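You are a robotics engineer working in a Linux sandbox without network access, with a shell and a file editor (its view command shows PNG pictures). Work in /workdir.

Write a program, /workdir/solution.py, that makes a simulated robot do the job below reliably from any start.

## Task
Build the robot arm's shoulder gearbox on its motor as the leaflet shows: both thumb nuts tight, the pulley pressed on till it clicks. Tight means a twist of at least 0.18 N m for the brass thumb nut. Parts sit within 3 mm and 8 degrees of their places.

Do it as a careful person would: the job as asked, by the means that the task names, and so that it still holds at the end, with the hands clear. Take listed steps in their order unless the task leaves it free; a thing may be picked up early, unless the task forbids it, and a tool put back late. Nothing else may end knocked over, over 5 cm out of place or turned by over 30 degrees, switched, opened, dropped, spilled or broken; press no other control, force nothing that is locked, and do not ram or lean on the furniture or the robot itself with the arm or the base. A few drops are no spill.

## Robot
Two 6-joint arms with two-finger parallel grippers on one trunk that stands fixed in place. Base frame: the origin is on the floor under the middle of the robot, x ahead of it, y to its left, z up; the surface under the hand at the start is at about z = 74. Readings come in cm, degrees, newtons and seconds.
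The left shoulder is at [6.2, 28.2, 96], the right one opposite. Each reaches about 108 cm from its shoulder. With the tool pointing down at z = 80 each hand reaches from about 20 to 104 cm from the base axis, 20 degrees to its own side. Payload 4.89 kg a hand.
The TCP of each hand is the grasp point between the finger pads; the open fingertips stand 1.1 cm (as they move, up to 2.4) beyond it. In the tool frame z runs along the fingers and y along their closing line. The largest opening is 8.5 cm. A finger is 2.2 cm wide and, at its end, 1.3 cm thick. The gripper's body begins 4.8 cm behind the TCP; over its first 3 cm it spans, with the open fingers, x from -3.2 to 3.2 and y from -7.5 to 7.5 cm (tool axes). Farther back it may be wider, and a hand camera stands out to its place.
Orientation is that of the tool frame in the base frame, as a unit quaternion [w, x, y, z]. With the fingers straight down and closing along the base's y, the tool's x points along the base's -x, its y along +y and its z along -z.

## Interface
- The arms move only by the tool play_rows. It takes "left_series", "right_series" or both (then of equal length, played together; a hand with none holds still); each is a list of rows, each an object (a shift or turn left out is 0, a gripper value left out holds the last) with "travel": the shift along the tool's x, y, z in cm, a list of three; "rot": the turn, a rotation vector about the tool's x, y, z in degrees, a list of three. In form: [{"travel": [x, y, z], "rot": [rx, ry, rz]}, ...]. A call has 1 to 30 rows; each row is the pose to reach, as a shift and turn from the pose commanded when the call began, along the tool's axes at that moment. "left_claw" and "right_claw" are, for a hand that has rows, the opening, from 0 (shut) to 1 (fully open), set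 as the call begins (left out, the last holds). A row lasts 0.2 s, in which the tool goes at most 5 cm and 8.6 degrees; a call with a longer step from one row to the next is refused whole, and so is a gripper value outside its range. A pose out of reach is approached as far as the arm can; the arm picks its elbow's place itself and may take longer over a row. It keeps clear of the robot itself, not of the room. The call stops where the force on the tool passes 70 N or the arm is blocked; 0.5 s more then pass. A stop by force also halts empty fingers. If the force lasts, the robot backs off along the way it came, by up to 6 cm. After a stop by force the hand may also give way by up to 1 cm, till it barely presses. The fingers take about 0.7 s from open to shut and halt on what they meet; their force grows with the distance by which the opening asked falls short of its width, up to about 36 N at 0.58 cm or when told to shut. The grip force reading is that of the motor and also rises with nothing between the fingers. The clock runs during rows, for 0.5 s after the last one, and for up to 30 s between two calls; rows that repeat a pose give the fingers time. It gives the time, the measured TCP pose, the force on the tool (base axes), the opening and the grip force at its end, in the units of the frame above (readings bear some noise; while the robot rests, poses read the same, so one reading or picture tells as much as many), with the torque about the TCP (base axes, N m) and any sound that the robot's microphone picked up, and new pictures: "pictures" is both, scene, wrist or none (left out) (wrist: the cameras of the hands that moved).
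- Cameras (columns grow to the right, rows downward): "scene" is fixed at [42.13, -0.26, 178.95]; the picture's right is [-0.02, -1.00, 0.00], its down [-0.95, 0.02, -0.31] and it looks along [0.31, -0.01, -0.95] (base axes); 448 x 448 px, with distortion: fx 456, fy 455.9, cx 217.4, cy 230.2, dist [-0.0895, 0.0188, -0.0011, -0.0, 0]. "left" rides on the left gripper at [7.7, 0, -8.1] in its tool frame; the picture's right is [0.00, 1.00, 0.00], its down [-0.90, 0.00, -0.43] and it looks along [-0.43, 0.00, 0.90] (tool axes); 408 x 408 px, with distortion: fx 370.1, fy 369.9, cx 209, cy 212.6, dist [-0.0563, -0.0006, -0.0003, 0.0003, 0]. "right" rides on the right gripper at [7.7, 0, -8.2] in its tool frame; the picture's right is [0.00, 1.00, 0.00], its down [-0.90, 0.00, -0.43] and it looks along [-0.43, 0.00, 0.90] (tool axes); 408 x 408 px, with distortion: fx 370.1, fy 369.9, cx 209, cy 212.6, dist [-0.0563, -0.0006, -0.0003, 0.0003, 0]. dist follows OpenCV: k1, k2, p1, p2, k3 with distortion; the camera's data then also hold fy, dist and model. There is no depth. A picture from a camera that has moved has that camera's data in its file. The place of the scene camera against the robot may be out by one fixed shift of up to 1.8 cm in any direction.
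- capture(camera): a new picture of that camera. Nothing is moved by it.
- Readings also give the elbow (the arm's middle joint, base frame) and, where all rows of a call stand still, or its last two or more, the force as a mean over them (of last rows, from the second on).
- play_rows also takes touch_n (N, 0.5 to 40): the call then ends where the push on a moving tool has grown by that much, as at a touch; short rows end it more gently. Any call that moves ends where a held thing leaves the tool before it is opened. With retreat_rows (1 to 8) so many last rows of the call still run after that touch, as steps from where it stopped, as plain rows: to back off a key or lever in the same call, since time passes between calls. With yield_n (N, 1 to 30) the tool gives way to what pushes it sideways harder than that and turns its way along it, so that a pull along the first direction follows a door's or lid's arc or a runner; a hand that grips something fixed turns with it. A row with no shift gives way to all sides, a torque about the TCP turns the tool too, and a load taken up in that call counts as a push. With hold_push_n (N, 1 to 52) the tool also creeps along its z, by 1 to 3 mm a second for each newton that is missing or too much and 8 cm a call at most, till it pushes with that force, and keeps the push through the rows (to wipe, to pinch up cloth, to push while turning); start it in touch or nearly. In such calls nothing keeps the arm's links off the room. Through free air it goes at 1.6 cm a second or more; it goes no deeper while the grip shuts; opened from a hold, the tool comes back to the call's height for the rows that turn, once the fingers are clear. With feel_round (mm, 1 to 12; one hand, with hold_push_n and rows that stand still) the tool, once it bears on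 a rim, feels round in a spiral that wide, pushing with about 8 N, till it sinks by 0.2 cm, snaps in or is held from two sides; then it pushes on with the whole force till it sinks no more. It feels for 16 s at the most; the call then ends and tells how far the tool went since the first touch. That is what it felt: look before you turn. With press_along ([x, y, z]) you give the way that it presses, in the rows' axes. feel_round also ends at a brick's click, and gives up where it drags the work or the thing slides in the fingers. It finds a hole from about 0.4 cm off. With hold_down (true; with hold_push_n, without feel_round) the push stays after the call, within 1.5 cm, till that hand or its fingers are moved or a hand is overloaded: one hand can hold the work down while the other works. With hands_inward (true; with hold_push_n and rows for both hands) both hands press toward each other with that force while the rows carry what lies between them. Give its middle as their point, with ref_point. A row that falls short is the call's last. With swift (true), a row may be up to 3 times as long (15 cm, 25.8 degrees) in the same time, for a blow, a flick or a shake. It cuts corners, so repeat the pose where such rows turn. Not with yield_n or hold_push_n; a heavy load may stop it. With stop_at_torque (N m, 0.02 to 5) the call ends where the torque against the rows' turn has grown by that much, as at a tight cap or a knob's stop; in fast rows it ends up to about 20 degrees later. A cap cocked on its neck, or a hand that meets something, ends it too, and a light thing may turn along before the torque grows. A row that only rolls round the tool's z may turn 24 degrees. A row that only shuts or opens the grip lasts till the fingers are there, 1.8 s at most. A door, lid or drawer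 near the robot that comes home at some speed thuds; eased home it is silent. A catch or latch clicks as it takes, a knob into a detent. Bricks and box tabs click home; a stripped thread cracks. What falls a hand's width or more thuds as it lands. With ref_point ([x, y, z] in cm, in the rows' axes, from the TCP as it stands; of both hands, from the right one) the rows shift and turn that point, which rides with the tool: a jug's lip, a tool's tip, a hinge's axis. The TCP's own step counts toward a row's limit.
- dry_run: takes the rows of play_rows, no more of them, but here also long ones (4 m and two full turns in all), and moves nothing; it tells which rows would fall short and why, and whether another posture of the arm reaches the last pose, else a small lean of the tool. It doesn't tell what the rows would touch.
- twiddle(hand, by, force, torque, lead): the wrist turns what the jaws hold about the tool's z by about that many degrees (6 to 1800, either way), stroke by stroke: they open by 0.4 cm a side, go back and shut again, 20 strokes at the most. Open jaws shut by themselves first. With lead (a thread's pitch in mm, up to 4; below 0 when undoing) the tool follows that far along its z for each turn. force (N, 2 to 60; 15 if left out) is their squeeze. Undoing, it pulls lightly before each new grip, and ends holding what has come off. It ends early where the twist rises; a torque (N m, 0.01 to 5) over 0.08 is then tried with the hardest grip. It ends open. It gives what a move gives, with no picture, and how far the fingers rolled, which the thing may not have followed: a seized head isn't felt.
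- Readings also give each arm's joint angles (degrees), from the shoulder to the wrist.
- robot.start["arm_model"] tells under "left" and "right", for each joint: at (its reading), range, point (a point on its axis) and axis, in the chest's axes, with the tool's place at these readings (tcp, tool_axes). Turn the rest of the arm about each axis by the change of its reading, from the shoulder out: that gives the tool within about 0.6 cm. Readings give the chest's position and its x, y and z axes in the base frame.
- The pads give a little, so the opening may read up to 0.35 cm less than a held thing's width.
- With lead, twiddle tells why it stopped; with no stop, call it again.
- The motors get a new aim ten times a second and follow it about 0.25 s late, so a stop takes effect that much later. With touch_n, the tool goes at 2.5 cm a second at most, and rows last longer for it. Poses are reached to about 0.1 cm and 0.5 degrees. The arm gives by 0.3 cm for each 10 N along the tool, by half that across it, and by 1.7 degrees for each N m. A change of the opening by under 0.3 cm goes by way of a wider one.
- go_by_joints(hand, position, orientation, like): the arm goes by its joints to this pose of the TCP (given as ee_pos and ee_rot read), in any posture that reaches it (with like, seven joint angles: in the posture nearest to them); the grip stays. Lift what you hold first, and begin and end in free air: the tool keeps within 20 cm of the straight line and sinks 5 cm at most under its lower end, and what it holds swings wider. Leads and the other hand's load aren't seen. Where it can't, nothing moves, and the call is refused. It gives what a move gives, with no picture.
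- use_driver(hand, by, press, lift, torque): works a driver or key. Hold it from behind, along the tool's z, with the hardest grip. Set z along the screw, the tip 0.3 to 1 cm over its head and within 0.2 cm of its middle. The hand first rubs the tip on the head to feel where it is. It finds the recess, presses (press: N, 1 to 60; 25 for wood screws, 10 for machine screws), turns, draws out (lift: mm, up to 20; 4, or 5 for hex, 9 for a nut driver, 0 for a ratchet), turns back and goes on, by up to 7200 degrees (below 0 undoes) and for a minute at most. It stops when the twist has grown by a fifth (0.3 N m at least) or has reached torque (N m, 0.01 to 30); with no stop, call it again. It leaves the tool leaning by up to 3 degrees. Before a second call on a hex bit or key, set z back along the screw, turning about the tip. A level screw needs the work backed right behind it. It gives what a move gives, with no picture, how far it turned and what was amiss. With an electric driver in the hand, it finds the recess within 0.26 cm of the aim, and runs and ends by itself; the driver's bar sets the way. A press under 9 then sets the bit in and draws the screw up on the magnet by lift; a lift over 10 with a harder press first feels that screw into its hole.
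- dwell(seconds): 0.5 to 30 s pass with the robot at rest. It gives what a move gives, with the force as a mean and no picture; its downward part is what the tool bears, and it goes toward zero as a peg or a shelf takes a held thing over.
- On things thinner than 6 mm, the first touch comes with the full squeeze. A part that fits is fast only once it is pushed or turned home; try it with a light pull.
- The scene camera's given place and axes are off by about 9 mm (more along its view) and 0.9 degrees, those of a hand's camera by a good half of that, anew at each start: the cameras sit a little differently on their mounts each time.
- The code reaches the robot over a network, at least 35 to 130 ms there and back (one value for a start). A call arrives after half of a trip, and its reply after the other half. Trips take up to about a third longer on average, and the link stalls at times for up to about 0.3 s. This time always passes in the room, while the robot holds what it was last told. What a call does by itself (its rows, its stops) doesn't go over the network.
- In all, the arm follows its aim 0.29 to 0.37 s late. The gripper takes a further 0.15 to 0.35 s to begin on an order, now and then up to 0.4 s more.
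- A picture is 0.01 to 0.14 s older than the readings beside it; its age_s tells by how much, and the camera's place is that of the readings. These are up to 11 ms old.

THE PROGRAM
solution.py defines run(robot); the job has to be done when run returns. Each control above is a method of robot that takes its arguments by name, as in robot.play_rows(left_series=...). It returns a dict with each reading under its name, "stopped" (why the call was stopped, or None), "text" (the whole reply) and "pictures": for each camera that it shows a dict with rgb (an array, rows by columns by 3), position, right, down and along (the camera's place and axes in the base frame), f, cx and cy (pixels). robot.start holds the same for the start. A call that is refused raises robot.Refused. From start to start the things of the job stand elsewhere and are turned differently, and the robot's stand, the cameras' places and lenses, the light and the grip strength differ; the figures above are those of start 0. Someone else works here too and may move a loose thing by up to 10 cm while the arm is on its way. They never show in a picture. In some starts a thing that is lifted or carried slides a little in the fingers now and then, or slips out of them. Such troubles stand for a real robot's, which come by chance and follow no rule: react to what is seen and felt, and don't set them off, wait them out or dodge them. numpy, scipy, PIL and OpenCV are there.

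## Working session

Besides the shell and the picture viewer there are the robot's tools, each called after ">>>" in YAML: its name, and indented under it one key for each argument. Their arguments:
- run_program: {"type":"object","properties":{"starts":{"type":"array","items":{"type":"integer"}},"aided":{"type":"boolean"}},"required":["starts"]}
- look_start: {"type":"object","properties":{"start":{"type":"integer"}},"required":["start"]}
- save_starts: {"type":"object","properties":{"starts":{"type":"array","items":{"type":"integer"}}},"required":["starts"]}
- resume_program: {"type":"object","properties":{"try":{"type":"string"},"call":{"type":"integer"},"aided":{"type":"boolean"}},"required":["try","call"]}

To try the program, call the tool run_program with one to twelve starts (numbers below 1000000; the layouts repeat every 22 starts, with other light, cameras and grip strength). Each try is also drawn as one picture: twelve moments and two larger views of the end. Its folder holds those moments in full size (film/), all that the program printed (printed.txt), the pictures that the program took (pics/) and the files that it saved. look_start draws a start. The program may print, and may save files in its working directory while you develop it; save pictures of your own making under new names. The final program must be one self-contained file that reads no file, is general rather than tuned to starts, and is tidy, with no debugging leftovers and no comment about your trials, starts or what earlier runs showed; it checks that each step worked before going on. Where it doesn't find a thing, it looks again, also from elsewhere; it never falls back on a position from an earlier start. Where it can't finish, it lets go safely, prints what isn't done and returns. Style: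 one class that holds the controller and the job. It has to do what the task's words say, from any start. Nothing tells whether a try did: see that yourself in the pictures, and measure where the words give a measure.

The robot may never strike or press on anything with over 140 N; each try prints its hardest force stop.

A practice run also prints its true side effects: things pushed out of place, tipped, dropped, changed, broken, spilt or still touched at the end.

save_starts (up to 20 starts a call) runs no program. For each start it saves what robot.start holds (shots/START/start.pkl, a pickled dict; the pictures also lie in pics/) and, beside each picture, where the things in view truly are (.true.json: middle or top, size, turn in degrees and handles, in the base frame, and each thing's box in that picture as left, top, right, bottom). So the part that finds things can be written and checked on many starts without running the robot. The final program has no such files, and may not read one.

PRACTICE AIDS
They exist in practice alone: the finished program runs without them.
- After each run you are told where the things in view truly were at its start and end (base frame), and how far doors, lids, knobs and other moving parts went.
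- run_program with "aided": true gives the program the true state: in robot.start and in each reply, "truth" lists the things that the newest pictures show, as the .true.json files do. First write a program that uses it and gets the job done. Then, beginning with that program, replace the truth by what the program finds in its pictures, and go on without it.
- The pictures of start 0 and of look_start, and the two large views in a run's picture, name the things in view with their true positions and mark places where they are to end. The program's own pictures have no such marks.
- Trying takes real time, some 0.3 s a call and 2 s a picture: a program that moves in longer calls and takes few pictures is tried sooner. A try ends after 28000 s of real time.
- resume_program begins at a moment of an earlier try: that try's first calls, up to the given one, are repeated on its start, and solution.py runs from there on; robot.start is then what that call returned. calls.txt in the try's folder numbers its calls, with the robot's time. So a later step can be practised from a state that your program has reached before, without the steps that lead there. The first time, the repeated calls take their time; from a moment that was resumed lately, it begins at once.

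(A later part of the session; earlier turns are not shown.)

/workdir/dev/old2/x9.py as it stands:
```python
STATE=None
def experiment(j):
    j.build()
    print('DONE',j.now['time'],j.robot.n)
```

```bash
cd /workdir/dev; cat a_head.py c_class.py
```

```text
"""Builds the shoulder gearbox on its motor, following the leaflet. Units: cm, degrees, N."""
from itertools import product
from types import SimpleNamespace as Record

import cv2
import numpy as np
from scipy import ndimage
from scipy.optimize import least_squares
from scipy.spatial import cKDTree
from scipy.spatial.distance import cdist
from scipy.spatial.transform import Rotation

HANDS = ("left", "right")
UP = np.array([0.0, 0.0, 1.0])
TABLE_Z = 74.0

# The arm: shoulder-to-wrist length in use, the wrist's offsets, and the last joint's range in use.
ARM_LENGTH, WRIST_SIDE, WRIST_STEP, TOOL_LENGTH, ROLL_RANGE = 81.0, 13.4, 10.0, 24.2, 166.0
WRIST_RADIUS, CARRY_STEP = 6.5, 2.0
SPIRALS = (2.0, 3.0, 4.0)  # how widely a part is felt into its seat, in mm
FULL_OPENING, JITTER, COMPLIANCE = 8.5, 0.055, np.array([0.015, 0.015, 0.03])
TOOL_DOWN = np.diag([-1.0, 1.0, -1.0])
CAMERA_PLACE = np.array([7.7, 0.0, -8.1])
CAMERA_AXES = Rotation.from_euler("zy", [90.0, -25.52], degrees=True).as_matrix()

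# The motor. Heights count from the top of its plate, angles from the direction of its cam.
PLATE_HEIGHT, CAM_OFFSET, RING_RADIUS, HOLE_RADIUS, STUD_RADIUS = 6.4, 0.3, 3.2, 0.63, 5.8
CAM_TIP, STANDOFF_TOP, COVER_TOP, BOSS_TOP, STUD_TOP, SHAFT_TOP = 1.9, 2.4, 3.0, 4.0, 4.3, 6.0
PIN_FOOT, ROTOR_FOOT, BEARING_FOOT, PULLEY_FOOT = -1.0, 0.45, 3.35, 4.78
THREAD_LENGTH, THREAD_PITCH, NUT_TORQUES = 0.75, 0.125, (0.3, 0.3, 0.3, 0.25, 0.25, 0.22, 0.22, 0.2)
BASE_HEIGHT, BLOCK_HEIGHT = 1.0, 1.5
SIXTHS = np.arange(6) * 60.0


def turn(axis, degrees):
    return Rotation.from_euler(axis, degrees, degrees=True).as_matrix()


def spin(vector):
    """The rotation matrix of a rotation vector in degrees."""
    return Rotation.from_rotvec(vector, degrees=True).as_matrix()


def spin_of(matrix):
    return Rotation.from_matrix(matrix).as_rotvec(degrees=True)


def attitude(yaw, lean=0.0):
    """The tool's axes. A negative lean points the fingers away from the camera's side."""
    return turn("z", yaw) @ turn("y", lean) @ TOOL_DOWN


def wrap(angle, period=360.0):
    return (angle + period / 2) % period - period / 2


def polar(radius, angle, z=0.0):
    radius, angle, z = np.broadcast_arrays(radius, np.radians(angle), z)
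    return np.stack([radius * np.cos(angle), radius * np.sin(angle), z], -1)


def unit(vector):
    return vector / np.linalg.norm(vector, axis=-1, keepdims=True)


def fingertip(opening):
    """How far the fingertips stand beyond the TCP."""
    return float(np.interp(opening, [0.0, 1.7, 3.46, 5.13, 6.82, 8.5], [2.39, 2.42, 2.33, 2.08, 1.68, 1.1]))


def hand_boxes(opening, inner=None):
    """The hand as boxes (low corner, high corner) in the tool frame; y stands for both sides."""
    half, tip = opening / 2, fingertip(opening)
    gap = half if inner is None else inner / 2
    return np.array([
        [[-1.1, gap, tip - 4.0], [1.1, half + 1.35, fingertip(2 * gap)]],
        [[-1.5, gap, tip - 6.5], [1.5, max(half + 3.1, 4.2), tip - 4.0]],
        [[-1.7, half + 1.0, -9.5], [1.7, 7.5, -3.2]],
        [[-2.2, 0.0, -10.0], [2.2, 7.5, -4.8]],
        [[-5.7, 0.0, -13.0], [9.8, 2.0, -8.1]],
        [[-5.0, 0.0, -32.0], [5.0, 5.0, -10.0]],
    ])


def circles(centres, radius, count, outward=True):
    """Points on level circles, and their normals."""
    normals = polar(1.0, np.arange(count) * 360.0 / count)
    centres = np.reshape(centres, (-1, 1, 3)).astype(float)
    points = (centres + radius * normals).reshape(-1, 3)
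    return points, np.tile(normals if outward else -normals, (len(centres), 1))


def project(view, points):
    """Pixels of points of the base frame."""
    local = (np.asarray(points) - view.position) @ view.axes
    depth = np.maximum(local[..., 2], 0.1)
    x, y = np.clip(local[..., 0] / depth, -1.5, 1.5), np.clip(local[..., 1] / depth, -1.5, 1.5)
    k1, k2, p1, p2, k3 = view.dist
    r = x * x + y * y
    gain = 1 + r * (k1 + r * (k2 + r * k3))
    u = x * gain + 2 * p1 * x * y + p2 * (r + 2 * x * x)
    v = y * gain + p1 * (r + 2 * y * y) + 2 * p2 * x * y
    return np.stack([u, v], -1) * view.focal + view.centre


def sample(image, pixels):
    return ndimage.map_coordinates(image, [pixels[..., 1], pixels[..., 0]], order=1, mode="nearest")


def find_edges(view, image, points, normals, reach, ridge=False):
    """Near each model point, the pixel where the image falls most steeply along the normal
    (or peaks, for a ridge). Gives the pixels, the normals in the picture and the contrasts."""
    pixels = project(view, points)
    tangent = unit(project(view, points + 0.01 * np.cross(UP, normals)) - pixels)
    across = np.stack([tangent[:, 1], -tangent[:, 0]], -1)
    across *= np.sign(((project(view, points + 0.01 * normals) - pixels) * across).sum(1))[:, None]
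    steps = np.arange(-reach - 3, reach + 3.01, 0.25)
    profile = sample(image, pixels[:, None] + steps[None, :, None] * across[:, None])
    if ridge:
        response = -64 * ndimage.gaussian_filter1d(profile, 6, axis=1, order=2, mode="nearest")
    else:
        response = -4 * ndimage.gaussian_filter1d(profile, 3, axis=1, order=1, mode="nearest")
    best, each = response[:, 12:-12].argmax(1) + 12, np.arange(len(points))
    before, peak, after = (response[each, best + k] for k in (-1, 0, 1))
    good = (peak >= before) & (peak >= after) & (peak > 0) & (sample(view.clear, pixels) > 0.99)
    shift = steps[best] + good * 0.125 * (before - after) / np.minimum(before - 2 * peak + after, -1e-9)
    return pixels + shift[:, None] * across, across, peak * good


def level_grid(centre, half, cell):
    """A square of points on a level plane, indexed by x and y."""
    ticks = np.arange(-round(half / cell), round(half / cell) + 1) * cell
    x, y = np.meshgrid(ticks, ticks, indexing="ij")
    return np.asarray(centre) + np.stack([x, y, 0 * x], -1)


def largest(mask):
    """The largest connected piece of a mask."""
    labels, count = ndimage.label(mask)
    return labels == 1 + np.argmax(np.bincount(labels.ravel(), minlength=2)[1:])


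def convex(mask):
    """The convex hull of a mask."""
    hull = cv2.convexHull(cv2.findNonZero(mask.astype(np.uint8)))
    return cv2.fillConvexPoly(np.zeros(mask.shape, np.uint8), hull, 1) > 0


class Unfinished(Exception):
    """A step could not be done."""


class Mishap(Exception):
    """Something got in the way of a step, which may be tried again."""


class GearboxJob:
    """The controller of both arms and the job."""

    def __init__(self, robot):
        self.robot = robot
        self.now = robot.start
        chest = np.array(self.now["chest position"])
        self.shoulder = {h: chest + self.now["arm_model"][h]["point"][0] for h in HANDS}
        self.aim = {h: self.pose(h) for h in HANDS}
        self.doubt = {h: 1.0 for h in HANDS}
        self.mount = {h: np.zeros(6) for h in HANDS}
        self.table_z = TABLE_Z
        self.working = "left"
        self.motor = self.table = self.block = self.fixtures = self.held = self.set_down = None
        self.parts, self.fitted, self.setbacks, self.blocked = [], [], [], []
        self.clicked = self.slid = False
        self.cruise = TABLE_Z + 19.5

    # ------------------------------------------------------------------ arms

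    def order(self, control, /, **arguments):
        """Runs one of the robot's controls and takes up its readings."""
        try:
            self.now = control(**arguments)
        except self.robot.Refused as refusal:
            raise Mishap(f"a call was refused: {refusal}") from refusal
        self.clicked |= any(sound in self.now["text"] for sound in ("snap", "click"))

    def pose(self, hand):
        w, x, y, z = self.now[hand + "_ee_rot"]
        return np.array(self.now[hand + "_ee_pos"]), Rotation.from_quat([x, y, z, w]).as_matrix()

    def opening(self, hand):
        return self.now[hand + "_grip_width"]

    def bearing_of(self, hand, point):
        """The heading of the arm's plane when its wrist is over the point."""
        dx, dy = (point - self.shoulder[hand])[:2]
        side = np.arcsin(WRIST_SIDE / max(np.hypot(dx, dy), 20.0))
        return np.degrees(np.arctan2(dy, dx) + (side if hand == "left" else -side))

    def wrist(self, hand, position, axes):
        """At a tool pose: the middle of the wrist's first joint, its axis, and the link that leaves it."""
        centre = position - TOOL_LENGTH * axes[:, 2]
        normal = polar(1.0, self.bearing_of(hand, centre) + 90)
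        link = unit(np.cross(axes[:, 2], normal))
        return centre - WRIST_STEP * link, normal, link

    def arm_state(self, hand, position, axes):
        """The shoulder-to-wrist distance and the wrist's roll at a tool pose."""
        joint, normal, link = self.wrist(hand, position, axes)
        span = joint - self.shoulder[hand]
        stretch = np.linalg.norm(span - (span @ normal) * normal)
        return stretch, np.degrees(np.arctan2(link @ axes[:, 1], -link @ axes[:, 0]))

    def reaches(self, hand, position, axes):
        stretch, roll = self.arm_state(hand, position, axes)
        return stretch <= ARM_LENGTH and abs(roll) <= ROLL_RANGE

    def ease(self, hand, position, axes, pivot):
        """The pose, leant about the pivot just far enough for the arm to reach it."""
        hinge = polar(1.0, self.bearing_of(hand, position) - 90)
        for angle in np.arange(0.0, 50.0, 0.25):
            lean = spin(hinge * angle)
            eased = pivot + lean @ (position - pivot), lean @ axes
            if self.arm_state(hand, *eased)[0] <= ARM_LENGTH:
                break
        return eased

    def force(self, hand):
        return np.array(self.now[hand + "_force"])

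    def unloaded(self, hand):
        """The pose that the tool would take if nothing pushed on it."""
        position, axes = self.pose(hand)
        give = axes @ (self.force(hand) @ axes * COMPLIANCE)
        return position - give, spin(-1.7 * np.array(self.now[hand + "_ft_torque"])) @ axes

    def play(self, hand, poses, opening=None, **options):
        """Goes through the poses, a row each. Tells whether it got to the last without a touch."""
        for first in range(0, len(poses), 30):
            origin, frame = self.aim[hand]
            part = poses[first:first + 30]
            options[hand + "_series"] = [
                {"travel": (frame.T @ (p - origin)).tolist(), "rot": spin_of(frame.T @ r).tolist()} for p, r in part]
            if opening is not None:
                options[hand + "_claw"] = float(np.clip(opening / FULL_OPENING, 0.0, 1.0))
            self.order(self.robot.play_rows, **options)
            position, axes = self.unloaded(hand)
            goal, length = part[-1][0], np.linalg.norm(part[-1][0] - origin)
            if self.now["stopped"] and length > 0.05:
                goal = origin + (goal - origin) * ((position - origin) @ (goal - origin)) / length ** 2
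            # The commanded pose drifts with the length of a call, and the tool jitters about it.
            self.doubt[hand] += (0.04 * length) ** 2 + (np.linalg.norm(position - goal) > 0.3)
            trust = self.doubt[hand] / (self.doubt[hand] + JITTER ** 2)
            self.doubt[hand] *= 1.0 - trust
            self.aim[hand] = goal + trust * (position - goal), axes
            if self.held and self.opening(self.held.hand) < self.held.width - 0.65:
                raise Mishap(f"the {self.held.kind} slipped out of the fingers")
            if self.now["stopped"] and "touch_n" not in options:
                raise Mishap(self.now["stopped"])
            if self.now["stopped"]:
                return False
        return True

    def call(self, control, hand, /, **arguments):
        """Runs a control that finds its own way, and takes up the pose in which it ends."""
        self.order(control, **arguments)
        self.aim[hand], self.doubt[hand] = self.unloaded(hand), 1.0

    def angles(self, hand, position, axes):
        """Yaw, lean and side lean of a pose, the yaw counted the way that the wrist can roll."""
        angles = Rotation.from_matrix(axes @ TOOL_DOWN).as_euler("ZYX", degrees=True)
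        heading = self.bearing_of(hand, position)
        angles[0] = heading + wrap(angles[0] - heading)
        return angles

    def line(self, hand, start, goal, step):
        """Poses along the straight way to the goal, leant about the held part's foot where they are out of reach."""
        (origin, frame), (position, axes) = start, goal
        pivot = self.held.offset if self.held and self.held.hand == hand else np.zeros(3)
        first, last = self.angles(hand, origin, frame), self.angles(hand, position, axes)
        count = max(1, np.ceil(np.linalg.norm(position - origin) / step), np.ceil(np.linalg.norm(last - first) / 7.5))
        while True:
            poses = [(origin, frame)]
            for share in np.arange(1, count + 1) / count:
                r = Rotation.from_euler("ZYX", first + share * (last - first), degrees=True).as_matrix() @ TOOL_DOWN
                p = origin + share * (position - origin)
                poses.append(self.ease(hand, p, r, p + r @ pivot))
            if all(np.linalg.norm(q - p) < 4.8 and np.linalg.norm(spin_of(r.T @ s)) < 8.3
                   for (p, r), (q, s) in zip(poses, poses[1:])):
                return poses[1:]
            count = np.ceil(count * 1.3)

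    def move(self, hand, position, axes=None, step=4.0, **options):
        axes = self.aim[hand][1] if axes is None else axes
        return self.play(hand, self.line(hand, self.aim[hand], (position, axes), step), **options)

    def creep(self, hand, position, axes=None, touch=5.0, **options):
        """Goes to the pose in short calls, which are exact. Tells whether it got there untouched."""
        start = self.aim[hand][0]
        count = max(1, int(np.ceil(np.linalg.norm(position - start) / 0.55)))
        for left in range(count - 1, -1, -1):
            goal = position + UP * (start - position)[2] * left / count
            if not self.move(hand, goal, axes, step=0.2, touch_n=touch, **options) or self.force(hand)[2] > touch:
                return False
        return True

    def travel(self, hand, position, axes, height, **options):
        """Goes up to the height, across, and down to the pose."""
        origin, frame = self.aim[hand]
        height = max(height, position[2])
        if origin[2] < height - 0.5:
            self.move(hand, np.r_[origin[:2], height], frame)
        self.move(hand, np.r_[position[:2], height], axes, **options)
        if position[2] < height:
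            self.move(hand, position, axes)

    def park(self, hand):
        home = self.shoulder[hand] + [46.0, 14.0 if hand == "left" else -14.0, 4.0]
        if np.linalg.norm(self.aim[hand][0] - home) > 2.0:
            self.travel(hand, home, attitude(0.0), self.cruise)

    def use(self, hand):
        """Clears the way for this hand."""
        self.park("right" if hand == "left" else "left")
        self.working = hand

    # --------------------------------------------------------------- cameras

    def look(self, hand):
        """A picture from the hand's camera, with the tool's pose at that moment."""
        self.order(self.robot.play_rows, **{hand + "_series": [{}]}, pictures="wrist")
        picture = self.now["pictures"][hand]
        told = Rotation.from_matrix(np.array([picture[k] for k in ("right", "down", "along")]).T).as_matrix()
        view = Record(hand=hand, rgb=picture["rgb"].astype(np.float32), dist=picture["dist"],
                      focal=np.array([picture["f"], picture["fy"]]), centre=np.array([picture["cx"], picture["cy"]]),
                      tcp=self.pose(hand)[0], tool=told @ CAMERA_AXES.T, opening=self.opening(hand))
        self.place_camera(view, self.mount[hand])
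        self.mask_fingers(view)
        return view

    @staticmethod
    def place_camera(view, mount):
        view.position = view.tcp + view.tool @ (CAMERA_PLACE + mount[:3])
        view.axes = view.tool @ CAMERA_AXES @ spin(mount[3:])

    @staticmethod
    def mask_fingers(view):
        """Sets view.clear: 1 where the picture shows neither the fingers nor its own border."""
        view.clear = np.zeros(view.rgb.shape[:2], np.float32)
        view.clear[3:-3, 3:-3] = 1.0
        for box in hand_boxes(view.opening)[:2]:
            corners = np.array([[x, y, z] for x in box[:, 0] for y in box[:, 1] for z in box[:, 2]])
            for side in (1, -1):
                pixels = project(view, view.tcp + (corners * [1, side, 1]) @ view.tool.T)
                cv2.fillConvexPoly(view.clear, cv2.convexHull(pixels.round().astype(np.int32)), 0.0)
        view.clear = cv2.erode(view.clear, np.ones((5, 5), np.uint8))

    def facing(self, hand, target, distance, yaw, lean):
        """The tool pose in which the camera faces the target."""
        axes = attitude(yaw, lean)
        position = target - axes @ (CAMERA_PLACE + self.mount[hand][:3] + distance * CAMERA_AXES[:, 2])
        return self.ease(hand, position, axes, target)

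    # ----------------------------------------------------------------- motor

    def on_motor(self, radius=0.0, angle=0.0, z=0.0):
        return self.motor.place + polar(radius, self.motor.yaw + angle, z)

    def match_plate(self, view, place, yaws, half):
        """Slides and turns the ring of holes over the picture. Gives contrast, place and yaw."""
        shade = np.log(cv2.GaussianBlur(view.rgb.mean(2), (0, 0), 1.2) + 8.0)
        cell = 0.08
        grid = level_grid(place, half + 4.4, cell)
        plane = sample(shade, project(view, grid))
        distance = np.linalg.norm(level_grid([0, 0, 0], 0.96, cell), axis=2)
        inside, rim = (distance < 0.52) * 1.0, ((distance > 0.72) & (distance < 0.95)) * 1.0
        contrast = np.clip(cv2.filter2D(plane, -1, rim / rim.sum() - inside / inside.sum()), -0.45, 0.45)
        middle, count = len(grid) // 2, round(half / cell)
        best = (-np.inf, None, None)
        for yaw in yaws:
            offsets = np.round(polar(RING_RADIUS / cell, yaw + np.arange(7) * 360 / 7)[:, :2]).astype(int) + middle
            score = np.mean([contrast[i - count:i + count + 1, j - count:j + count + 1] for i, j in offsets], 0)
            score = ndimage.gaussian_filter(score, 1.5)
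            if score.max() > best[0]:
                i, j = np.unravel_index(score.argmax(), score.shape)
                best = score.max(), grid[middle - count + i, middle - count + j], yaw
        return best

    def find_motor(self):
        """Looks over the table for the motor, then from close by for the way that it is turned."""
        turns = np.arange(0.0, 360 / 7, 2.0)
        for x, y in ((80, 8), (80, -16), (80, 30), (92, 0), (70, 0)):
            hand = "left" if y >= 0 else "right"
            self.use(hand)
            centre = np.array([x, y, self.table_z + PLATE_HEIGHT])
            self.travel(hand, *self.facing(hand, centre, 40.0, 0.0, 0.0), self.table_z + 22.0, opening=FULL_OPENING)
            contrast, place, _ = self.match_plate(self.look(hand), centre, turns, 20.0)
            if contrast < 0.3:
                continue
            hand = self.nearest(place)
            self.use(hand)
            self.travel(hand, *self.facing(hand, place, 24.0, 0.0, 0.0), self.table_z + 20.0, opening=FULL_OPENING)
            view = self.look(hand)
            contrast, place, yaw = self.match_plate(view, place, turns, 2.5)
            if contrast < 0.3:
                continue
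            yaws = yaw + np.arange(7) * 360 / 7
            red = cv2.GaussianBlur(view.rgb[..., 0], (0, 0), 2.0)
            shine = [np.min([sample(red, project(view, place + polar(r, a, np.linspace(2.4, 4.0, 6)))).mean()
                             for r in (STUD_RADIUS, -STUD_RADIUS)]) for a in yaws]
            self.motor = Record(place=place, yaw=wrap(yaws[np.argmax(shine)]))
            return hand
        raise Unfinished("the motor was not found")

    def calibrate(self, first):
        """Looks at the motor's holes from many sides, then solves for both camera mounts and the motor."""
        views = []
        for hand in sorted(HANDS, key=lambda h: h != first):
            self.use(hand)
            heading = self.bearing_of(hand, self.motor.place)
            for distance, yaw, lean in ((26, 0, 0), (20, 0, -25), (20, 70, 0), (20, 140, 0), (22, 60, 18),
                                        (17, 0, 10), (20, -70, 0), (20, -140, 0), (22, -60, -18)):
                position, axes = self.facing(hand, self.motor.place, distance, heading + yaw, lean)
                self.travel(hand, position, axes, self.motor.place[2] + 9.0, opening=FULL_OPENING)
                view = self.look(hand)
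                contrast, place, yaw = self.match_plate(view, self.motor.place, self.motor.yaw + np.arange(-3, 4), 2.2)
                if contrast > 0.2:
                    view.holes = project(view, place + polar(RING_RADIUS, yaw + np.arange(7) * 360 / 7))
                    views.append(view)
                    self.adjust(views, 0)
            if sum(view.hand == hand for view in views) < 5:
                raise Unfinished(f"the {hand} camera could not be calibrated")
        for reach in (3.0, 2.0, 1.5):
            self.adjust(views, reach)
        self.table_z = self.motor.place[2] - PLATE_HEIGHT

    def adjust(self, views, reach):
        """One least-squares fit of mounts and motor: to the holes' middles, or with a reach to their rims."""
        def holes(values):
            return values[12:15] + polar(RING_RADIUS, values[15] + np.arange(7) * 360 / 7)

        def misfit(values):
            rims = circles(holes(values), values[16], 24)[0]
            errors = [values[:12] * 0.3, [(values[14] - TABLE_Z - PLATE_HEIGHT) * 20.0, values[16] - HOLE_RADIUS]]
            for view, (pixels, across, contrast) in zip(views, edges):
                self.place_camera(view, values[:6] if view.hand == "left" else values[6:12])
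                if reach:
                    errors.append(((project(view, rims) - pixels) * across).sum(1) * (contrast > 1.0))
                else:
                    errors.append((project(view, holes(values)) - view.holes).ravel() * 0.5)
            return np.concatenate(errors)

        values = np.r_[self.mount["left"], self.mount["right"], self.motor.place, self.motor.yaw, HOLE_RADIUS]
        model = circles(holes(values), HOLE_RADIUS, 24, outward=False)
        edges = [find_edges(view, view.rgb.mean(2), *model, reach) for view in views]
        values = least_squares(misfit, values, loss="soft_l1", f_scale=0.5, x_scale="jac", ftol=1e-5).x
        self.mount = {"left": values[:6], "right": values[6:12]}
        self.motor = Record(place=values[12:15], yaw=values[15])
```

```bash
cd /workdir/runs; ls -d 051_start*; d=$(ls -d 051_start*408*); cat $d/printed.txt | head -50; grep -n "" $d/calls.txt | sed -n 583,615p | cut -c1-260
```

```text
051_start400
051_start401
051_start402
051_start403
051_start404
051_start405
051_start406
051_start407
051_start408
051_start409
051_start410
051_start411
Trouble: the bearing slipped out of the fingers.
Trouble: stopped in row 13 (left hand): the force on the tool passed its limit at 87 N (the readings are from after the stop); the commanded pose is now the measured one.
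Trouble: stopped in row 10 (left hand): the force on the tool passed its limit at 119 N (the readings are from after the stop); the commanded pose is now the measured one.
Trouble: stopped in row 12 (left hand): the force on the tool passed its limit at 113 N (the readings are from after the stop); the commanded pose is now the measured one.
Trouble: stopped in row 12 (left hand): the force on the tool passed its limit at 80 N (the readings are from after the stop); the commanded pose is now the measured one.
Trouble: stopped in row 12 (left hand): the force on the tool passed its limit at 120 N (the readings are from after the stop); the commanded pose is now the measured one.
Trouble: stopped in row 12 (left hand): the force on the tool passed its limit at 104 N (the readings are from after the stop); the commanded pose is now the measured one.
Trouble: stopped in row 12 (left hand): the force on the tool passed its limit at 118 N (the readings are from after the stop); the commanded pose is now the measured one.
Trouble: stopped in row 12 (left hand): the force on the tool passed its limit at 81 N (the readings are from after the stop); the commanded pose is now the measured one.
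Trouble: stopped in row 12 (left hand): the force on the tool passed its limit at 115 N (the readings are from after the stop); the commanded pose is now the measured one.
The gearbox is not finished, because stopped in row 12 (left hand): the force on the tool passed its limit at 115 N (the readings are from after the stop); the commanded pose is now the measured one. Not fitted: 1 x bearing, 1 x pulley.
The hands could not be taken clear, because stopped in row 12 (left hand): the force on the tool passed its limit at 107 N (the readings are from after the stop); the commanded pose is now the measured one.
583:583 1322.8 s play_rows
584:584 1324.2 s play_rows
585:585 1325.6 s play_rows
586:586 1327.0 s play_rows
587:587 1328.4 s play_rows
588:588 1329.8 s play_rows
589:589 1331.2 s play_rows
590:590 1332.5 s play_rows
591:591 1333.9 s play_rows
592:592 1335.3 s play_rows
593:593 1336.5 s play_rows
594:594 1337.8 s play_rows
595:595 1339.7 s play_rows
596:596 1341.2 s play_rows
597:597 1345.2 s play_rows
598:598 1347.0 s play_rows
599:599 1350.8 s play_rows
600:600 1352.4 s play_rows
601:601 1356.2 s play_rows
602:602 1357.8 s play_rows
603:603 1361.6 s play_rows
604:604 1363.1 s play_rows
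605:605 1366.9 s play_rows
606:606 1368.5 s play_rows
607:607 1372.4 s play_rows
608:608 1374.0 s play_rows
609:609 1377.8 s play_rows
610:610 1379.4 s play_rows
611:611 1383.2 s play_rows
612:612 1384.7 s play_rows
613:613 1388.4 s play_rows
614:614 1390.2 s play_rows
615:615 1394.2 s play_rows
```

```bash
cd /workdir/runs; d=$(ls -d 051_start*408*); grep -n "#58[5-9]\|#59[0-9]\|#60[0-9]" $d/out.txt | cut -c1-420; cat /workdir/dev/x9.py; cat /workdir/dev/x17.py
```

```text
180:   #591 t=1333.9 play_rows l {'touch_n': 6.0} pos=[81.06, 14.97, 87.42] F=[0.2, -0.6, 0.0] w=1.94 | stopped in row 3 (left hand): TOUCH
183:   #597 t=1345.2 play_rows l {} pos=[72.72, 15.1, 88.37] F=[4.8, -0.9, -13.9] w=1.19 | stops so far: 1, the hardest at 87 N stopped in row 13 (left hand): the force on the tool passed its limit at 87 N (the readings are from after the stop); the commanded pose is now the measured one
186:   #599 t=1350.8 play_rows l {} pos=[70.02, 15.11, 87.87] F=[-2.9, 0.6, -7.3] w=1.19 | stops so far: 2, the hardest at 119 N stopped in row 10 (left hand): the force on the tool passed its limit at 119 N (the readings are from after the stop); the commanded pose is now the measured one
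189:   #601 t=1356.2 play_rows l {} pos=[68.81, 14.98, 87.91] F=[-4.8, 2.7, -11.4] w=1.14 | stops so far: 3, the hardest at 119 N stopped in row 12 (left hand): the force on the tool passed its limit at 113 N (the readings are from after the stop); the commanded pose is now the measured one
192:   #603 t=1361.6 play_rows l {} pos=[68.92, 14.92, 87.93] F=[-7.6, 1.7, -7.9] w=1.14 | stops so far: 4, the hardest at 119 N stopped in row 12 (left hand): the force on the tool passed its limit at 80 N (the readings are from after the stop); the commanded pose is now the measured one
195:   #605 t=1366.9 play_rows l {} pos=[69.01, 14.99, 87.89] F=[-4.0, 2.8, -9.6] w=1.14 | stops so far: 5, the hardest at 120 N stopped in row 12 (left hand): the force on the tool passed its limit at 120 N (the readings are from after the stop); the commanded pose is now the measured one
198:   #607 t=1372.4 play_rows l {} pos=[68.95, 14.95, 87.9] F=[-9.1, -0.4, -6.6] w=1.14 | stops so far: 6, the hardest at 120 N stopped in row 12 (left hand): the force on the tool passed its limit at 104 N (the readings are from after the stop); the commanded pose is now the measured one
201:   #609 t=1377.8 play_rows l {} pos=[68.81, 14.99, 87.89] F=[-5.2, 3.7, -9.6] w=1.14 | stops so far: 7, the hardest at 120 N stopped in row 12 (left hand): the force on the tool passed its limit at 118 N (the readings are from after the stop); the commanded pose is now the measured one
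def experiment(j):
    j.run()
    print('DONE',j.now['time'],j.robot.n)
def experiment(j):
    rng=np.random.default_rng(int(j.robot.start['pictures']['scene']['rgb'].sum())%10000)
    def tell():
        print('   truth',[(t['name'].split()[-1],t.get('centre')) for t in j.now.get('truth',[]) if any(w in t['name'] for w in ('bearing','motor','rotor','cover')) and t['centre'][2]>78])
    insp=j.inspect
    def inspect(k,s):
        r=insp(k,s); tell(); return r
    j.inspect=inspect
    j.calibrate(j.find_motor()); j.take_stock(); cam=j.on_motor(CAM_OFFSET)
    j.fit("bearing", cam, j.insert_cam_bearing); j.fit("disc", cam, j.insert_disc)
    j.fit("rotor", j.on_motor(z=ROTOR_FOOT), j.insert_rotor)
    errs=[]
    def cover(seat):
        dy,d=errs.pop(0) if errs else (0.,np.zeros(3)); print('COVER TRIAL',dy,d); y=j.motor.yaw; j.motor.yaw=y+dy
        try: j.insert_cover(seat+d)
        finally: j.motor.yaw=y
    j.fit("cover", j.on_motor(z=STANDOFF_TOP), cover)
    for angle in (0.0, 180.0): j.fit("nut", j.on_motor(STUD_RADIUS, angle, COVER_TOP), j.insert_nut)
    seat=j.on_motor(z=BEARING_FOOT); motor=j.motor.place.copy(); carry=j.carry; cur=Record(held=None,yaw=0)
    def first(place,y,above,period=10.):
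        cur.yaw=carry(place,y,above,period); cur.held=copy.copy(j.held); return cur.yaw
    j.carry=first; j.robot.verbose=False
    def top(s):
        j.robot.verbose=True
        try: j.insert_top_bearing(s)
        finally: j.robot.verbose=False
    j.fit("bearing",seat,top); j.fitted.pop()
    held,yaw=cur.held,cur.yaw; hand=held.hand; true=held.offset.copy()
    for trial,r in enumerate((.12,.16,.2,.25)):
        j.held=held; held.offset=true; pose=j.holding(np.r_[motor[:2],motor[2]+3.65],yaw); j.held=None
        j.move(hand,pose[0]+3*UP,pose[1],opening=2.9); j.set_opening(hand,2.9); j.creep(hand,*pose); j.set_opening(hand,0.0)
        held.width=j.opening(hand); j.held=held; print('regripped',held.width)
        if held.width<1.7: j.release(); break
        # up, and take it again at the usual depth while it rests on the rim is not possible: keep the deeper grip
        j.creep(hand,pose[0]+1.1*UP,pose[1]); held.offset=true-pose[1].T@UP*0.3
        d=polar(r,rng.uniform(0,360)); print('TRIAL',trial,d)
        def shifted(place,y,above,period=10.):
            j.motor.place=motor+d
            j.creep(hand,*j.holding(np.r_[j.motor.place[:2],motor[2]+4.4],yaw)); return yaw
        j.carry=shifted
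        try: top(seat)
        except Mishap as m: print('Trouble',m)
        j.motor.place=motor
        if j.held: j.release()
        seen=j.inspect('bearing',seat); print('RESULT',trial,bool(seen))
        if not seen: break
    for h in HANDS: j.park(h)
    print('DONE',j.now['time'],j.robot.n)
```

```bash
cd /workdir/runs; d=$(ls -d 051_start*408*); sed -n 172,186p $d/out.txt | cut -c1-330; ls $d; ls $d/pics | tail -12; cat /workdir/dev/build.sh; ls /workdir/dev/*.py | tr '\n' ' '; sed -n 1,80p /workdir/dev/b_parts.py
```

```text
release 563 nut [80.95 20.83 83.4 ]
inspect 568 nut [80.98 20.81 83.38] [-0.02 -0.    0.  ] 0.0 1.0 0.96
FITTED nut 13 1297.5
locate 572 bearing [71.85 20.11 73.98] [ 0.   -0.09  0.  ] 0.0 0.86 0.89
pick 572 1302.8 bearing [71.85 20.02 73.98] left 0 [-10.   0.   0.] 1.7
in hand 579 bearing [71.85 20.   73.98] [ 0.01 -0.02  0.  ] -0.0 0.86 0.72
gripped 580 1.94 [0.05 0.   2.98] 43.5
in hand 582 bearing [80.91 15.01 88.28] [ 0.02 -0.02  0.  ] -0.0 0.78 0.86
   #591 t=1333.9 play_rows l {'touch_n': 6.0} pos=[81.06, 14.97, 87.42] F=[0.2, -0.6, 0.0] w=1.94 | stopped in row 3 (left hand): TOUCH
Trouble: the bearing slipped out of the fingers.
put_aside 596 bearing [81.03 15.03 85.78]
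   #597 t=1345.2 play_rows l {} pos=[72.72, 15.1, 88.37] F=[4.8, -0.9, -13.9] w=1.19 | stops so far: 1, the hardest at 87 N stopped in row 13 (left hand): the force on the tool passed its limit at 87 N (the readings are from after the stop); the commanded pose is now the measured one
Trouble: stopped in row 13 (left hand): the force on the tool passed its limit at 87 N (the readings are from after the stop); the commanded pose is now the measured one.
put_aside 598 bearing [72.84 15.13 86.91]
   #599 t=1350.8 play_rows l {} pos=[70.02, 15.11, 87.87] F=[-2.9, 0.6, -7.3] w=1.19 | stops so far: 2, the hardest at 119 N stopped in row 10 (left hand): the force on the tool passed its limit at 119 N (the readings are from after the stop); the commanded pose is now the measured one
calls.txt
film
film.png
out.txt
pics
printed.txt
solution.py
views00.pkl
605_left.json
605_left.png
608_left.json
608_left.png
628_left.json
628_left.png
632_left.json
632_left.png
639_left.json
639_left.png
642_left.json
642_left.png
#!/bin/bash
cd /workdir/dev; cat a_head.py b_parts.py c_class.py d_stock.py e_job.py harness.py $1 > ../solution.py; python -m py_compile ../solution.py && echo built
/workdir/dev/a_head.py /workdir/dev/b_parts.py /workdir/dev/base.py /workdir/dev/c_class.py /workdir/dev/cal1.py /workdir/dev/col.py /workdir/dev/collect.py /workdir/dev/core.py /workdir/dev/d_stock.py /workdir/dev/det.py /workdir/dev/digest.py /workdir/dev/drops.py /workdir/dev/e_job.py /workdir/dev/edit.py /workdir/dev/geo.py /workdir/dev/geo2.py /workdir/dev/geo3.py /workdir/dev/harness.py /workdir/dev/mkstate.py /workdir/dev/mock.py /workdir/dev/mont.py /workdir/dev/p1.py /workdir/dev/p2.py /workdir/dev/p3.py /workdir/dev/p4.py /workdir/dev/rot.py /workdir/dev/s321.py /workdir/dev/sv.py /workdir/dev/t1.py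 /workdir/dev/t10.py /workdir/dev/t11.py /workdir/dev/t12.py /workdir/dev/t13.py /workdir/dev/t14.py /workdir/dev/t15.py /workdir/dev/t16.py /workdir/dev/t17.py /workdir/dev/t18.py /workdir/dev/t19.py /workdir/dev/t2.py /workdir/dev/t20.py /workdir/dev/t21.py /workdir/dev/t22.py /workdir/dev/t23.py /workdir/dev/t24.py /workdir/dev/t25.py /workdir/dev/t26.py /workdir/dev/t27.py /workdir/dev/t28.py /workdir/dev/t29.py /workdir/dev/t3.py /workdir/dev/t30.py /workdir/dev/t31.py /workdir/dev/t32.py /workdir/dev/t33.py /workdir/dev/t34.py /workdir/dev/t35.py /workdir/dev/t36.py /workdir/dev/t37.py /workdir/dev/t38.py /workdir/dev/t39.py /workdir/dev/t4.py /workdir/dev/t40.py /workdir/dev/t41.py /workdir/dev/t42.py /workdir/dev/t43.py /workdir/dev/t44.py /workdir/dev/t45.py /workdir/dev/t46.py /workdir/dev/t5.py /workdir/dev/t6.py /workdir/dev/t7.py /workdir/dev/t8.py /workdir/dev/t9.py /workdir/dev/truth.py /workdir/dev/vis.py /workdir/dev/x1.py /workdir/dev/x10.py /workdir/dev/x11.py /workdir/dev/x12.py /workdir/dev/x13.py /workdir/dev/x14.py /workdir/dev/x15.py /workdir/dev/x16.py /workdir/dev/x16_body.py /workdir/dev/x17.py /workdir/dev/x2.py /workdir/dev/x3.py /workdir/dev/x4.py /workdir/dev/x5.py /workdir/dev/x6.py /workdir/dev/x7.py /workdir/dev/x8.py /workdir/dev/x9.py def joined(*outlines):
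    return tuple(np.concatenate(arrays) for arrays in zip(*outlines))


def lozenge(middle, end, z):
    """The outline of the cover or of the motor's plate: a middle circle tapering to two ends."""
    flank = np.degrees(np.arccos((middle - end) / STUD_RADIUS))
    share = np.linspace(0.0, 1.0, 8)[1:-1, None]
    points, normals = [], []
    for angle in np.arange(0.0, 360.0, 15.0):
        at_end = abs(wrap(angle, 180.0)) < flank
        centre = [np.sign(np.cos(np.radians(angle))) * STUD_RADIUS * at_end, 0.0, z]
        points.append([centre + polar(end if at_end else middle, angle)])
        normals.append([polar(1.0, angle)])
    for angle in (flank, -flank, 180 + flank, 180 - flank):
        tip = polar(end, angle, z) + [np.sign(np.cos(np.radians(angle))) * STUD_RADIUS, 0.0, 0.0]
        points.append(share * tip + (1 - share) * polar(middle, angle, z))
        normals.append(np.tile(polar(1.0, angle), (len(share), 1)))
    return np.concatenate(points), np.concatenate(normals)


def lobes(z):
    """The outline of the six-lobed disc: a cycloid less the radius of the ring pins."""
    t = np.arange(72) * 5.0
    path = polar(RING_RADIUS, t, z) + polar(CAM_OFFSET, 7 * t)
    normals = unit(polar(RING_RADIUS, t) + polar(7 * CAM_OFFSET, 7 * t))
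    return path - 0.68 * normals, normals


def bar(length, width, z):
    """The outline of a rectangle that lies along x."""
    sides = [([x, s * width / 2, z], [0.0, s, 0.0]) for x in np.linspace(-0.42, 0.42, 10) * length for s in (1, -1)]
    ends = [([s * length / 2, y, z], [s, 0.0, 0.0]) for y in np.linspace(-0.3, 0.3, 6) * width for s in (1, -1)]
    return tuple(np.array(column) for column in zip(*(sides + ends)))


def column(x, radius, low, high):
    """Points on an upright cylinder that stands at x."""
    heights = np.linspace(low, high, int((high - low) / 0.7) + 2)
    return circles([[x, 0.0, z] for z in heights], radius, int(8 + 8 * radius))[0]


def slab(length, width, low, high):
    """Points on the bottom and the top of a box that lies along x."""
    x, y = (np.linspace(-size / 2, size / 2, int(size / 0.7) + 2) for size in (length, width))
    return np.stack(np.meshgrid(x, y, [low, high]), -1).reshape(-1, 3)


def upright(colours, radius, width, grip, face, body, **changes):
    """A kind of loose part; its place is the middle of its foot. Its face is matched in the colours, from the score
    least on. Its body, and its shape as the tint shows it, are made of convex pieces; period is the turn that makes
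    it look the same. The fingers close on width, with their tips grip over the foot and up to slack off its middle,
    in the direction across if that is given. It can slide so far down the fingers and still be held."""
    usual = dict(colours=colours, radius=radius, width=width, grip=grip, face=face, body=body, shape=body, tilt=0.0,
                 foot=np.zeros(3), tint=colours[0], least=0.55, period=0, across=None, slack=0.7, slide=0.8)
    return Record(**{**usual, **changes})


def tipped(kind, tilt, pivot, grip, back, then, **changes):
    """The part tilted about its y axis, with the point pivot of its axis over its place. Taken at back along its
    x axis and turned in the air, it is set down as the kind then."""
    spec, axes = PARTS[kind], turn("y", tilt)
    foot = -pivot * axes[:, 2] * [1.0, 1.0, 0.0] - (np.concatenate(spec.body) @ axes[2]).min() * UP
    body = [foot + piece @ axes.T for piece in spec.body]
    pose = dict(tilt=tilt, foot=foot, body=body, shape=body[:1], grip=grip, back=back, then=then, face=None,
                radius=np.linalg.norm(np.concatenate(body)[:, :2], axis=1).max(),
                period=0 if tilt == 180 else 360, across=None if tilt == 180 else 90.0)
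    return Record(**{**vars(spec), **pose, **changes})


PARTS = {
    "cover": upright(["white"], 7.0, 3.4, 0.8, least=0.6, period=180,
                     face=joined(lozenge(4.1, 1.2, 0.6), circles(polar(STUD_RADIUS, [0, 180], 0.6), 0.47, 16, False)),
                     body=[np.r_[lozenge(4.1, 1.2, 0.0)[0], lozenge(4.1, 1.2, 0.6)[0]], column(0, 1.7, 0.6, 1.6)]),
    "pulley": upright(["white"], 2.1, 4.2, 0.5, period=60,
                      face=joined(circles([0, 0, 1.8], 2.1, 72), circles(polar(1.15, SIXTHS, 1.8), 0.2, 6, False)),
                      body=[column(0, 2.1, 0.0, 1.8)], shape=[column(0, 2.1, 1.5, 1.8)]),
    "disc": upright(["orange", "lit orange"], 2.8, 5.1, 0.3, least=0.5, period=60, across=30.0,
                    face=joined(lobes(1.2), circles([0, 0, 1.2], 1.03, 24, False),
                                circles(polar(1.7, SIXTHS, 1.2), 0.52, 12, False)),
```

```bash
cd /workdir/runs; grep -h -A14 "top bearing\|feel_round" 050_start*/out.txt | head -120 | cut -c1-260
```

```text
   #366 t=1082.3 play_rows r {'hold_push_n': 9.0, 'feel_round': 2.0} pos=[80.97, 0.12, 86.87] F=[-0.3, 0.7, 0.6] w=1.95 | the right tool went since the first touch: [0.01, 0.31, -0.85] stopped in row 3 (right hand): it sank and bears again, or is held from two
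   #367 t=1083.9 play_rows r {'right_claw': 0.3141176470588235} pos=[80.98, 0.11, 86.87] F=[0.2, -0.7, 0.4] w=2.65 | 
   #368 t=1085.3 play_rows r {'touch_n': 5.0} pos=[81.02, -0.23, 87.29] F=[-0.2, -0.6, -0.3] w=2.65 | 
   #369 t=1086.6 play_rows r {'touch_n': 5.0} pos=[81.03, -0.22, 87.72] F=[0.5, 0.3, -0.3] w=2.65 | 
   #370 t=1087.8 play_rows r {'right_claw': 0.19058823529411767} pos=[81.1, -0.12, 87.73] F=[-0.3, 0.7, -0.2] w=1.56 | 
release 370 bearing [81.12 -0.1  84.55]
inspect 375 bearing [81.    0.02 83.74] [-0.07  0.    0.  ] 0.0 0.66 0.67
   truth [('bearing', [81.0, 0.0, 84.4]), ('bearing', [81.0, -0.2, 81.0]), ('rotor', [81.0, 0.0, 83.5]), ('cover', [81.0, 0.1, 83.7]), ('motor', [81.0, 0.0, 79.3])]
RESULT 2 True
regripped 1.94
TRIAL 3 [0.21 0.13 0.  ]
   #388 t=1111.9 play_rows r {'touch_n': 5.0} pos=[81.12, 0.09, 87.97] F=[-2.2, -1.6, 0.8] w=1.94 | 
   #389 t=1113.2 play_rows r {'touch_n': 6.0} pos=[81.08, 0.07, 87.6] F=[-1.1, 0.0, 1.0] w=1.94 | 
   #390 t=1114.6 play_rows r {'touch_n': 6.0} pos=[81.07, 0.08, 87.6] F=[-0.4, 0.1, 0.0] w=1.94 | stopped in row 3 (right hand): TOUCH
   #391 t=1116.0 play_rows r {'right_claw': 0.3105882352941176} pos=[81.07, 0.08, 87.6] F=[-0.3, -0.1, 1.5] w=2.66 | 
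--
   #151 t=291.8 play_rows l {'hold_push_n': 12.0, 'feel_round': 2.0} pos=[81.1, -0.24, 82.84] F=[0.7, -0.5, 0.6] w=5.08 | the left tool went since the first touch: [0.15, 0.08, -1.29] stopped in row 3 (left hand): it sank and bears again, or is held from two s
lowered 151 disc [ 0.1   0.06 -0.02] [ 0.7 -0.5  0.6] [-59.9    0.44  -0.39]
release 151 disc [81.08 -0.23 80.39]
inspect 156 disc [80.97 -0.29 80.41] [0.07 0.03 0.  ] 0.48 0.9 0.8
   truth [('bearing', [81.0, -0.2, 81.0]), ('motor', [81.0, 0.0, 79.3])]
FITTED disc 2 299.1
locate 160 rotor [64.32  8.56 74.01] [ 0.08 -0.05  0.  ] 0.0 0.88 0.9
pick 160 305.9 rotor [64.4   8.5  74.01] left 0 [-20.   0.   0.] 6.12
in hand 167 rotor [64.39  8.48 74.01] [-0.28  0.1   0.  ] 0.0 0.44 0.42
gripped 168 1.16 [-0.1   0.    4.95] 40.9
drive pins 173 1.25 1.17
in hand 177 rotor [81.02  0.1  84.52] [-0.3  -0.01  0.  ] -0.0 0.44 0.42
lowered 186 rotor [ 0.    0.01 -0.03] [ 1.3 -0.1  4.2] [-0.8  -0.34  0.12]
release 186 rotor [80.97  0.02 80.83]
inspect 191 rotor [80.97  0.01 80.86] [-0.03  0.02  0.  ] -0.0 0.87 0.65
--
   #194 t=366.3 play_rows l {'hold_push_n': 12.0, 'feel_round': 2.0} pos=[86.01, 10.03, 85.73] F=[-0.2, -0.4, 0.7] w=1.21 | the left tool went since the first touch: [0.02, -0.03, -0.79] stopped in row 3 (left hand): it sank and bears again, or is held from tw
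lowered 194 rotor [ 0.06  0.02 -0.06] [-0.2 -0.4  0.7] [-16.68  -0.34   0.05]
release 194 rotor [86.04 10.02 80.77]
inspect 199 rotor [85.98 10.   80.83] [-0.03  0.02  0.  ] 0.0 0.86 0.54
   truth [('bearing', [86.0, 9.7, 81.0]), ('rotor', [86.0, 10.0, 83.5]), ('motor', [86.0, 10.0, 79.3])]
FITTED rotor 3 373.2
locate 203 cover [106.53  37.05  73.98] [0.09 0.   0.  ] 171.3 0.99 1.0
pick 203 379.4 cover [106.63  37.06  73.98] left 3 [ -0. -30.   0.] 3.69
gripped 212 3.34 [1.26 0.   3.2 ] 22.3
put_aside 212 cover [106.62  36.96  76.  ]
   #216 t=402.2 play_rows l {'touch_n': 3.0} pos=[95.97, 32.98, 77.37] F=[-0.7, 0.5, 0.3] w=3.34 | stopped in row 3 (left hand): TOUCH
release 216 cover [96.5  33.05 73.97]
put down 218 [('cover', [96.5, 33.1, 0.0], 0.0)]
locate 222 cover [96.5  33.05 73.98] [ 0.   -0.01  0.  ] -0.23 1.0 0.97
pick 222 410.6 cover [96.5  33.04 73.98] left 0 [0. 0. 0.] 4.44
--
   #187 t=345.4 play_rows l {'hold_push_n': 12.0, 'feel_round': 2.0} pos=[80.89, -0.25, 82.71] F=[7.2, -4.3, 3.9] w=5.11 | the left tool went since the first touch: [-0.13, 0.08, -0.1]
lowered 187 disc [-0.13  0.05 -0.11] [ 7.2 -4.3  3.9] [-60.1    0.01  -0.67]
release 187 disc [80.86 -0.25 80.28]
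inspect 192 disc [80.99 -0.3  80.39] [-0.11  0.03  0.  ] 0.54 0.9 0.89
   truth [('bearing', [81.0, -0.2, 81.0]), ('motor', [81.0, 0.0, 79.3])]
FITTED disc 2 352.1
locate 196 rotor [64.34  8.55 73.99] [ 0.07 -0.07  0.  ] 0.0 0.88 0.85
pick 196 357.6 rotor [64.4   8.48 73.99] left 0 [-20.   0.   0.] 6.12
in hand 203 rotor [64.4   8.47 73.99] [-0.32  0.11  0.  ] -0.0 0.45 0.4
gripped 204 1.19 [-0.02  0.    4.98] 20.0
drive pins 209 3.5 1.18
in hand 213 rotor [80.89  0.07 84.46] [-0.63  0.06  0.  ] -0.0 0.48 0.42
Trouble: the rotor slid in the fingers.
put_aside 214 rotor [80.9  -0.04 86.48]
   #217 t=402.1 play_rows l {'touch_n': 3.0} pos=[80.8, 16.44, 79.71] F=[1.1, 0.7, -0.1] w=1.21 | stopped in row 3 (left hand): TOUCH
--
   #395 t=1082.1 play_rows r {'hold_push_n': 9.0, 'feel_round': 2.0} pos=[81.06, 0.04, 86.88] F=[1.6, -4.1, 9.9] w=1.96 | the right tool went since the first touch: [-0.02, 0.01, -0.25]
   #396 t=1083.8 play_rows r {'right_claw': 0.31764705882352945} pos=[81.05, 0.05, 86.89] F=[-0.1, 0.0, 0.1] w=2.67 | 
   #397 t=1085.1 play_rows r {'touch_n': 5.0} pos=[80.99, 0.07, 86.83] F=[0.8, 0.9, 2.6] w=2.67 | 
   #398 t=1086.7 play_rows r {'touch_n': 5.0} pos=[81.07, 0.08, 87.74] F=[-0.6, -0.5, 0.1] w=2.67 | 
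   #399 t=1088.0 play_rows r {'right_claw': 0.1941176470588235} pos=[81.08, 0.08, 87.74] F=[-0.1, -0.1, 0.7] w=1.7 | 
release 399 bearing [81.03  0.08 84.8 ]
inspect 404 bearing [80.99  0.   83.74] [-0.09 -0.03  0.  ] 0.0 0.67 0.58
   truth [('bearing', [80.9, -0.2, 81.0]), ('bearing', [80.9, 0.0, 84.4]), ('rotor', [80.9, 0.0, 83.5]), ('cover', [80.9, 0.0, 83.7]), ('motor', [81.0, 0.0, 79.3])]
FITTED bearing 7 1093.7
regripped 1.97
TRIAL 0 [-0.07 -0.1   0.  ]
   #416 t=1108.7 play_rows r {'touch_n': 5.0} pos=[80.97, -0.04, 88.0] F=[0.1, 0.0, -1.3] w=1.97 | 
   #417 t=1110.0 play_rows r {'touch_n': 6.0} pos=[81.0, -0.07, 87.68] F=[0.3, 0.7, 1.5] w=1.97 | 
   #418 t=1111.3 play_rows r {'touch_n': 6.0} pos=[81.05, -0.03, 87.63] F=[1.4, 1.3, -0.6] w=1.97 | stopped in row 3 (right hand): TOUCH
   #419 t=1112.6 play_rows r {'right_claw': 0.3141176470588235} pos=[80.98, -0.04, 87.64] F=[-0.1, -0.1, 0.6] w=2.66 | 
```

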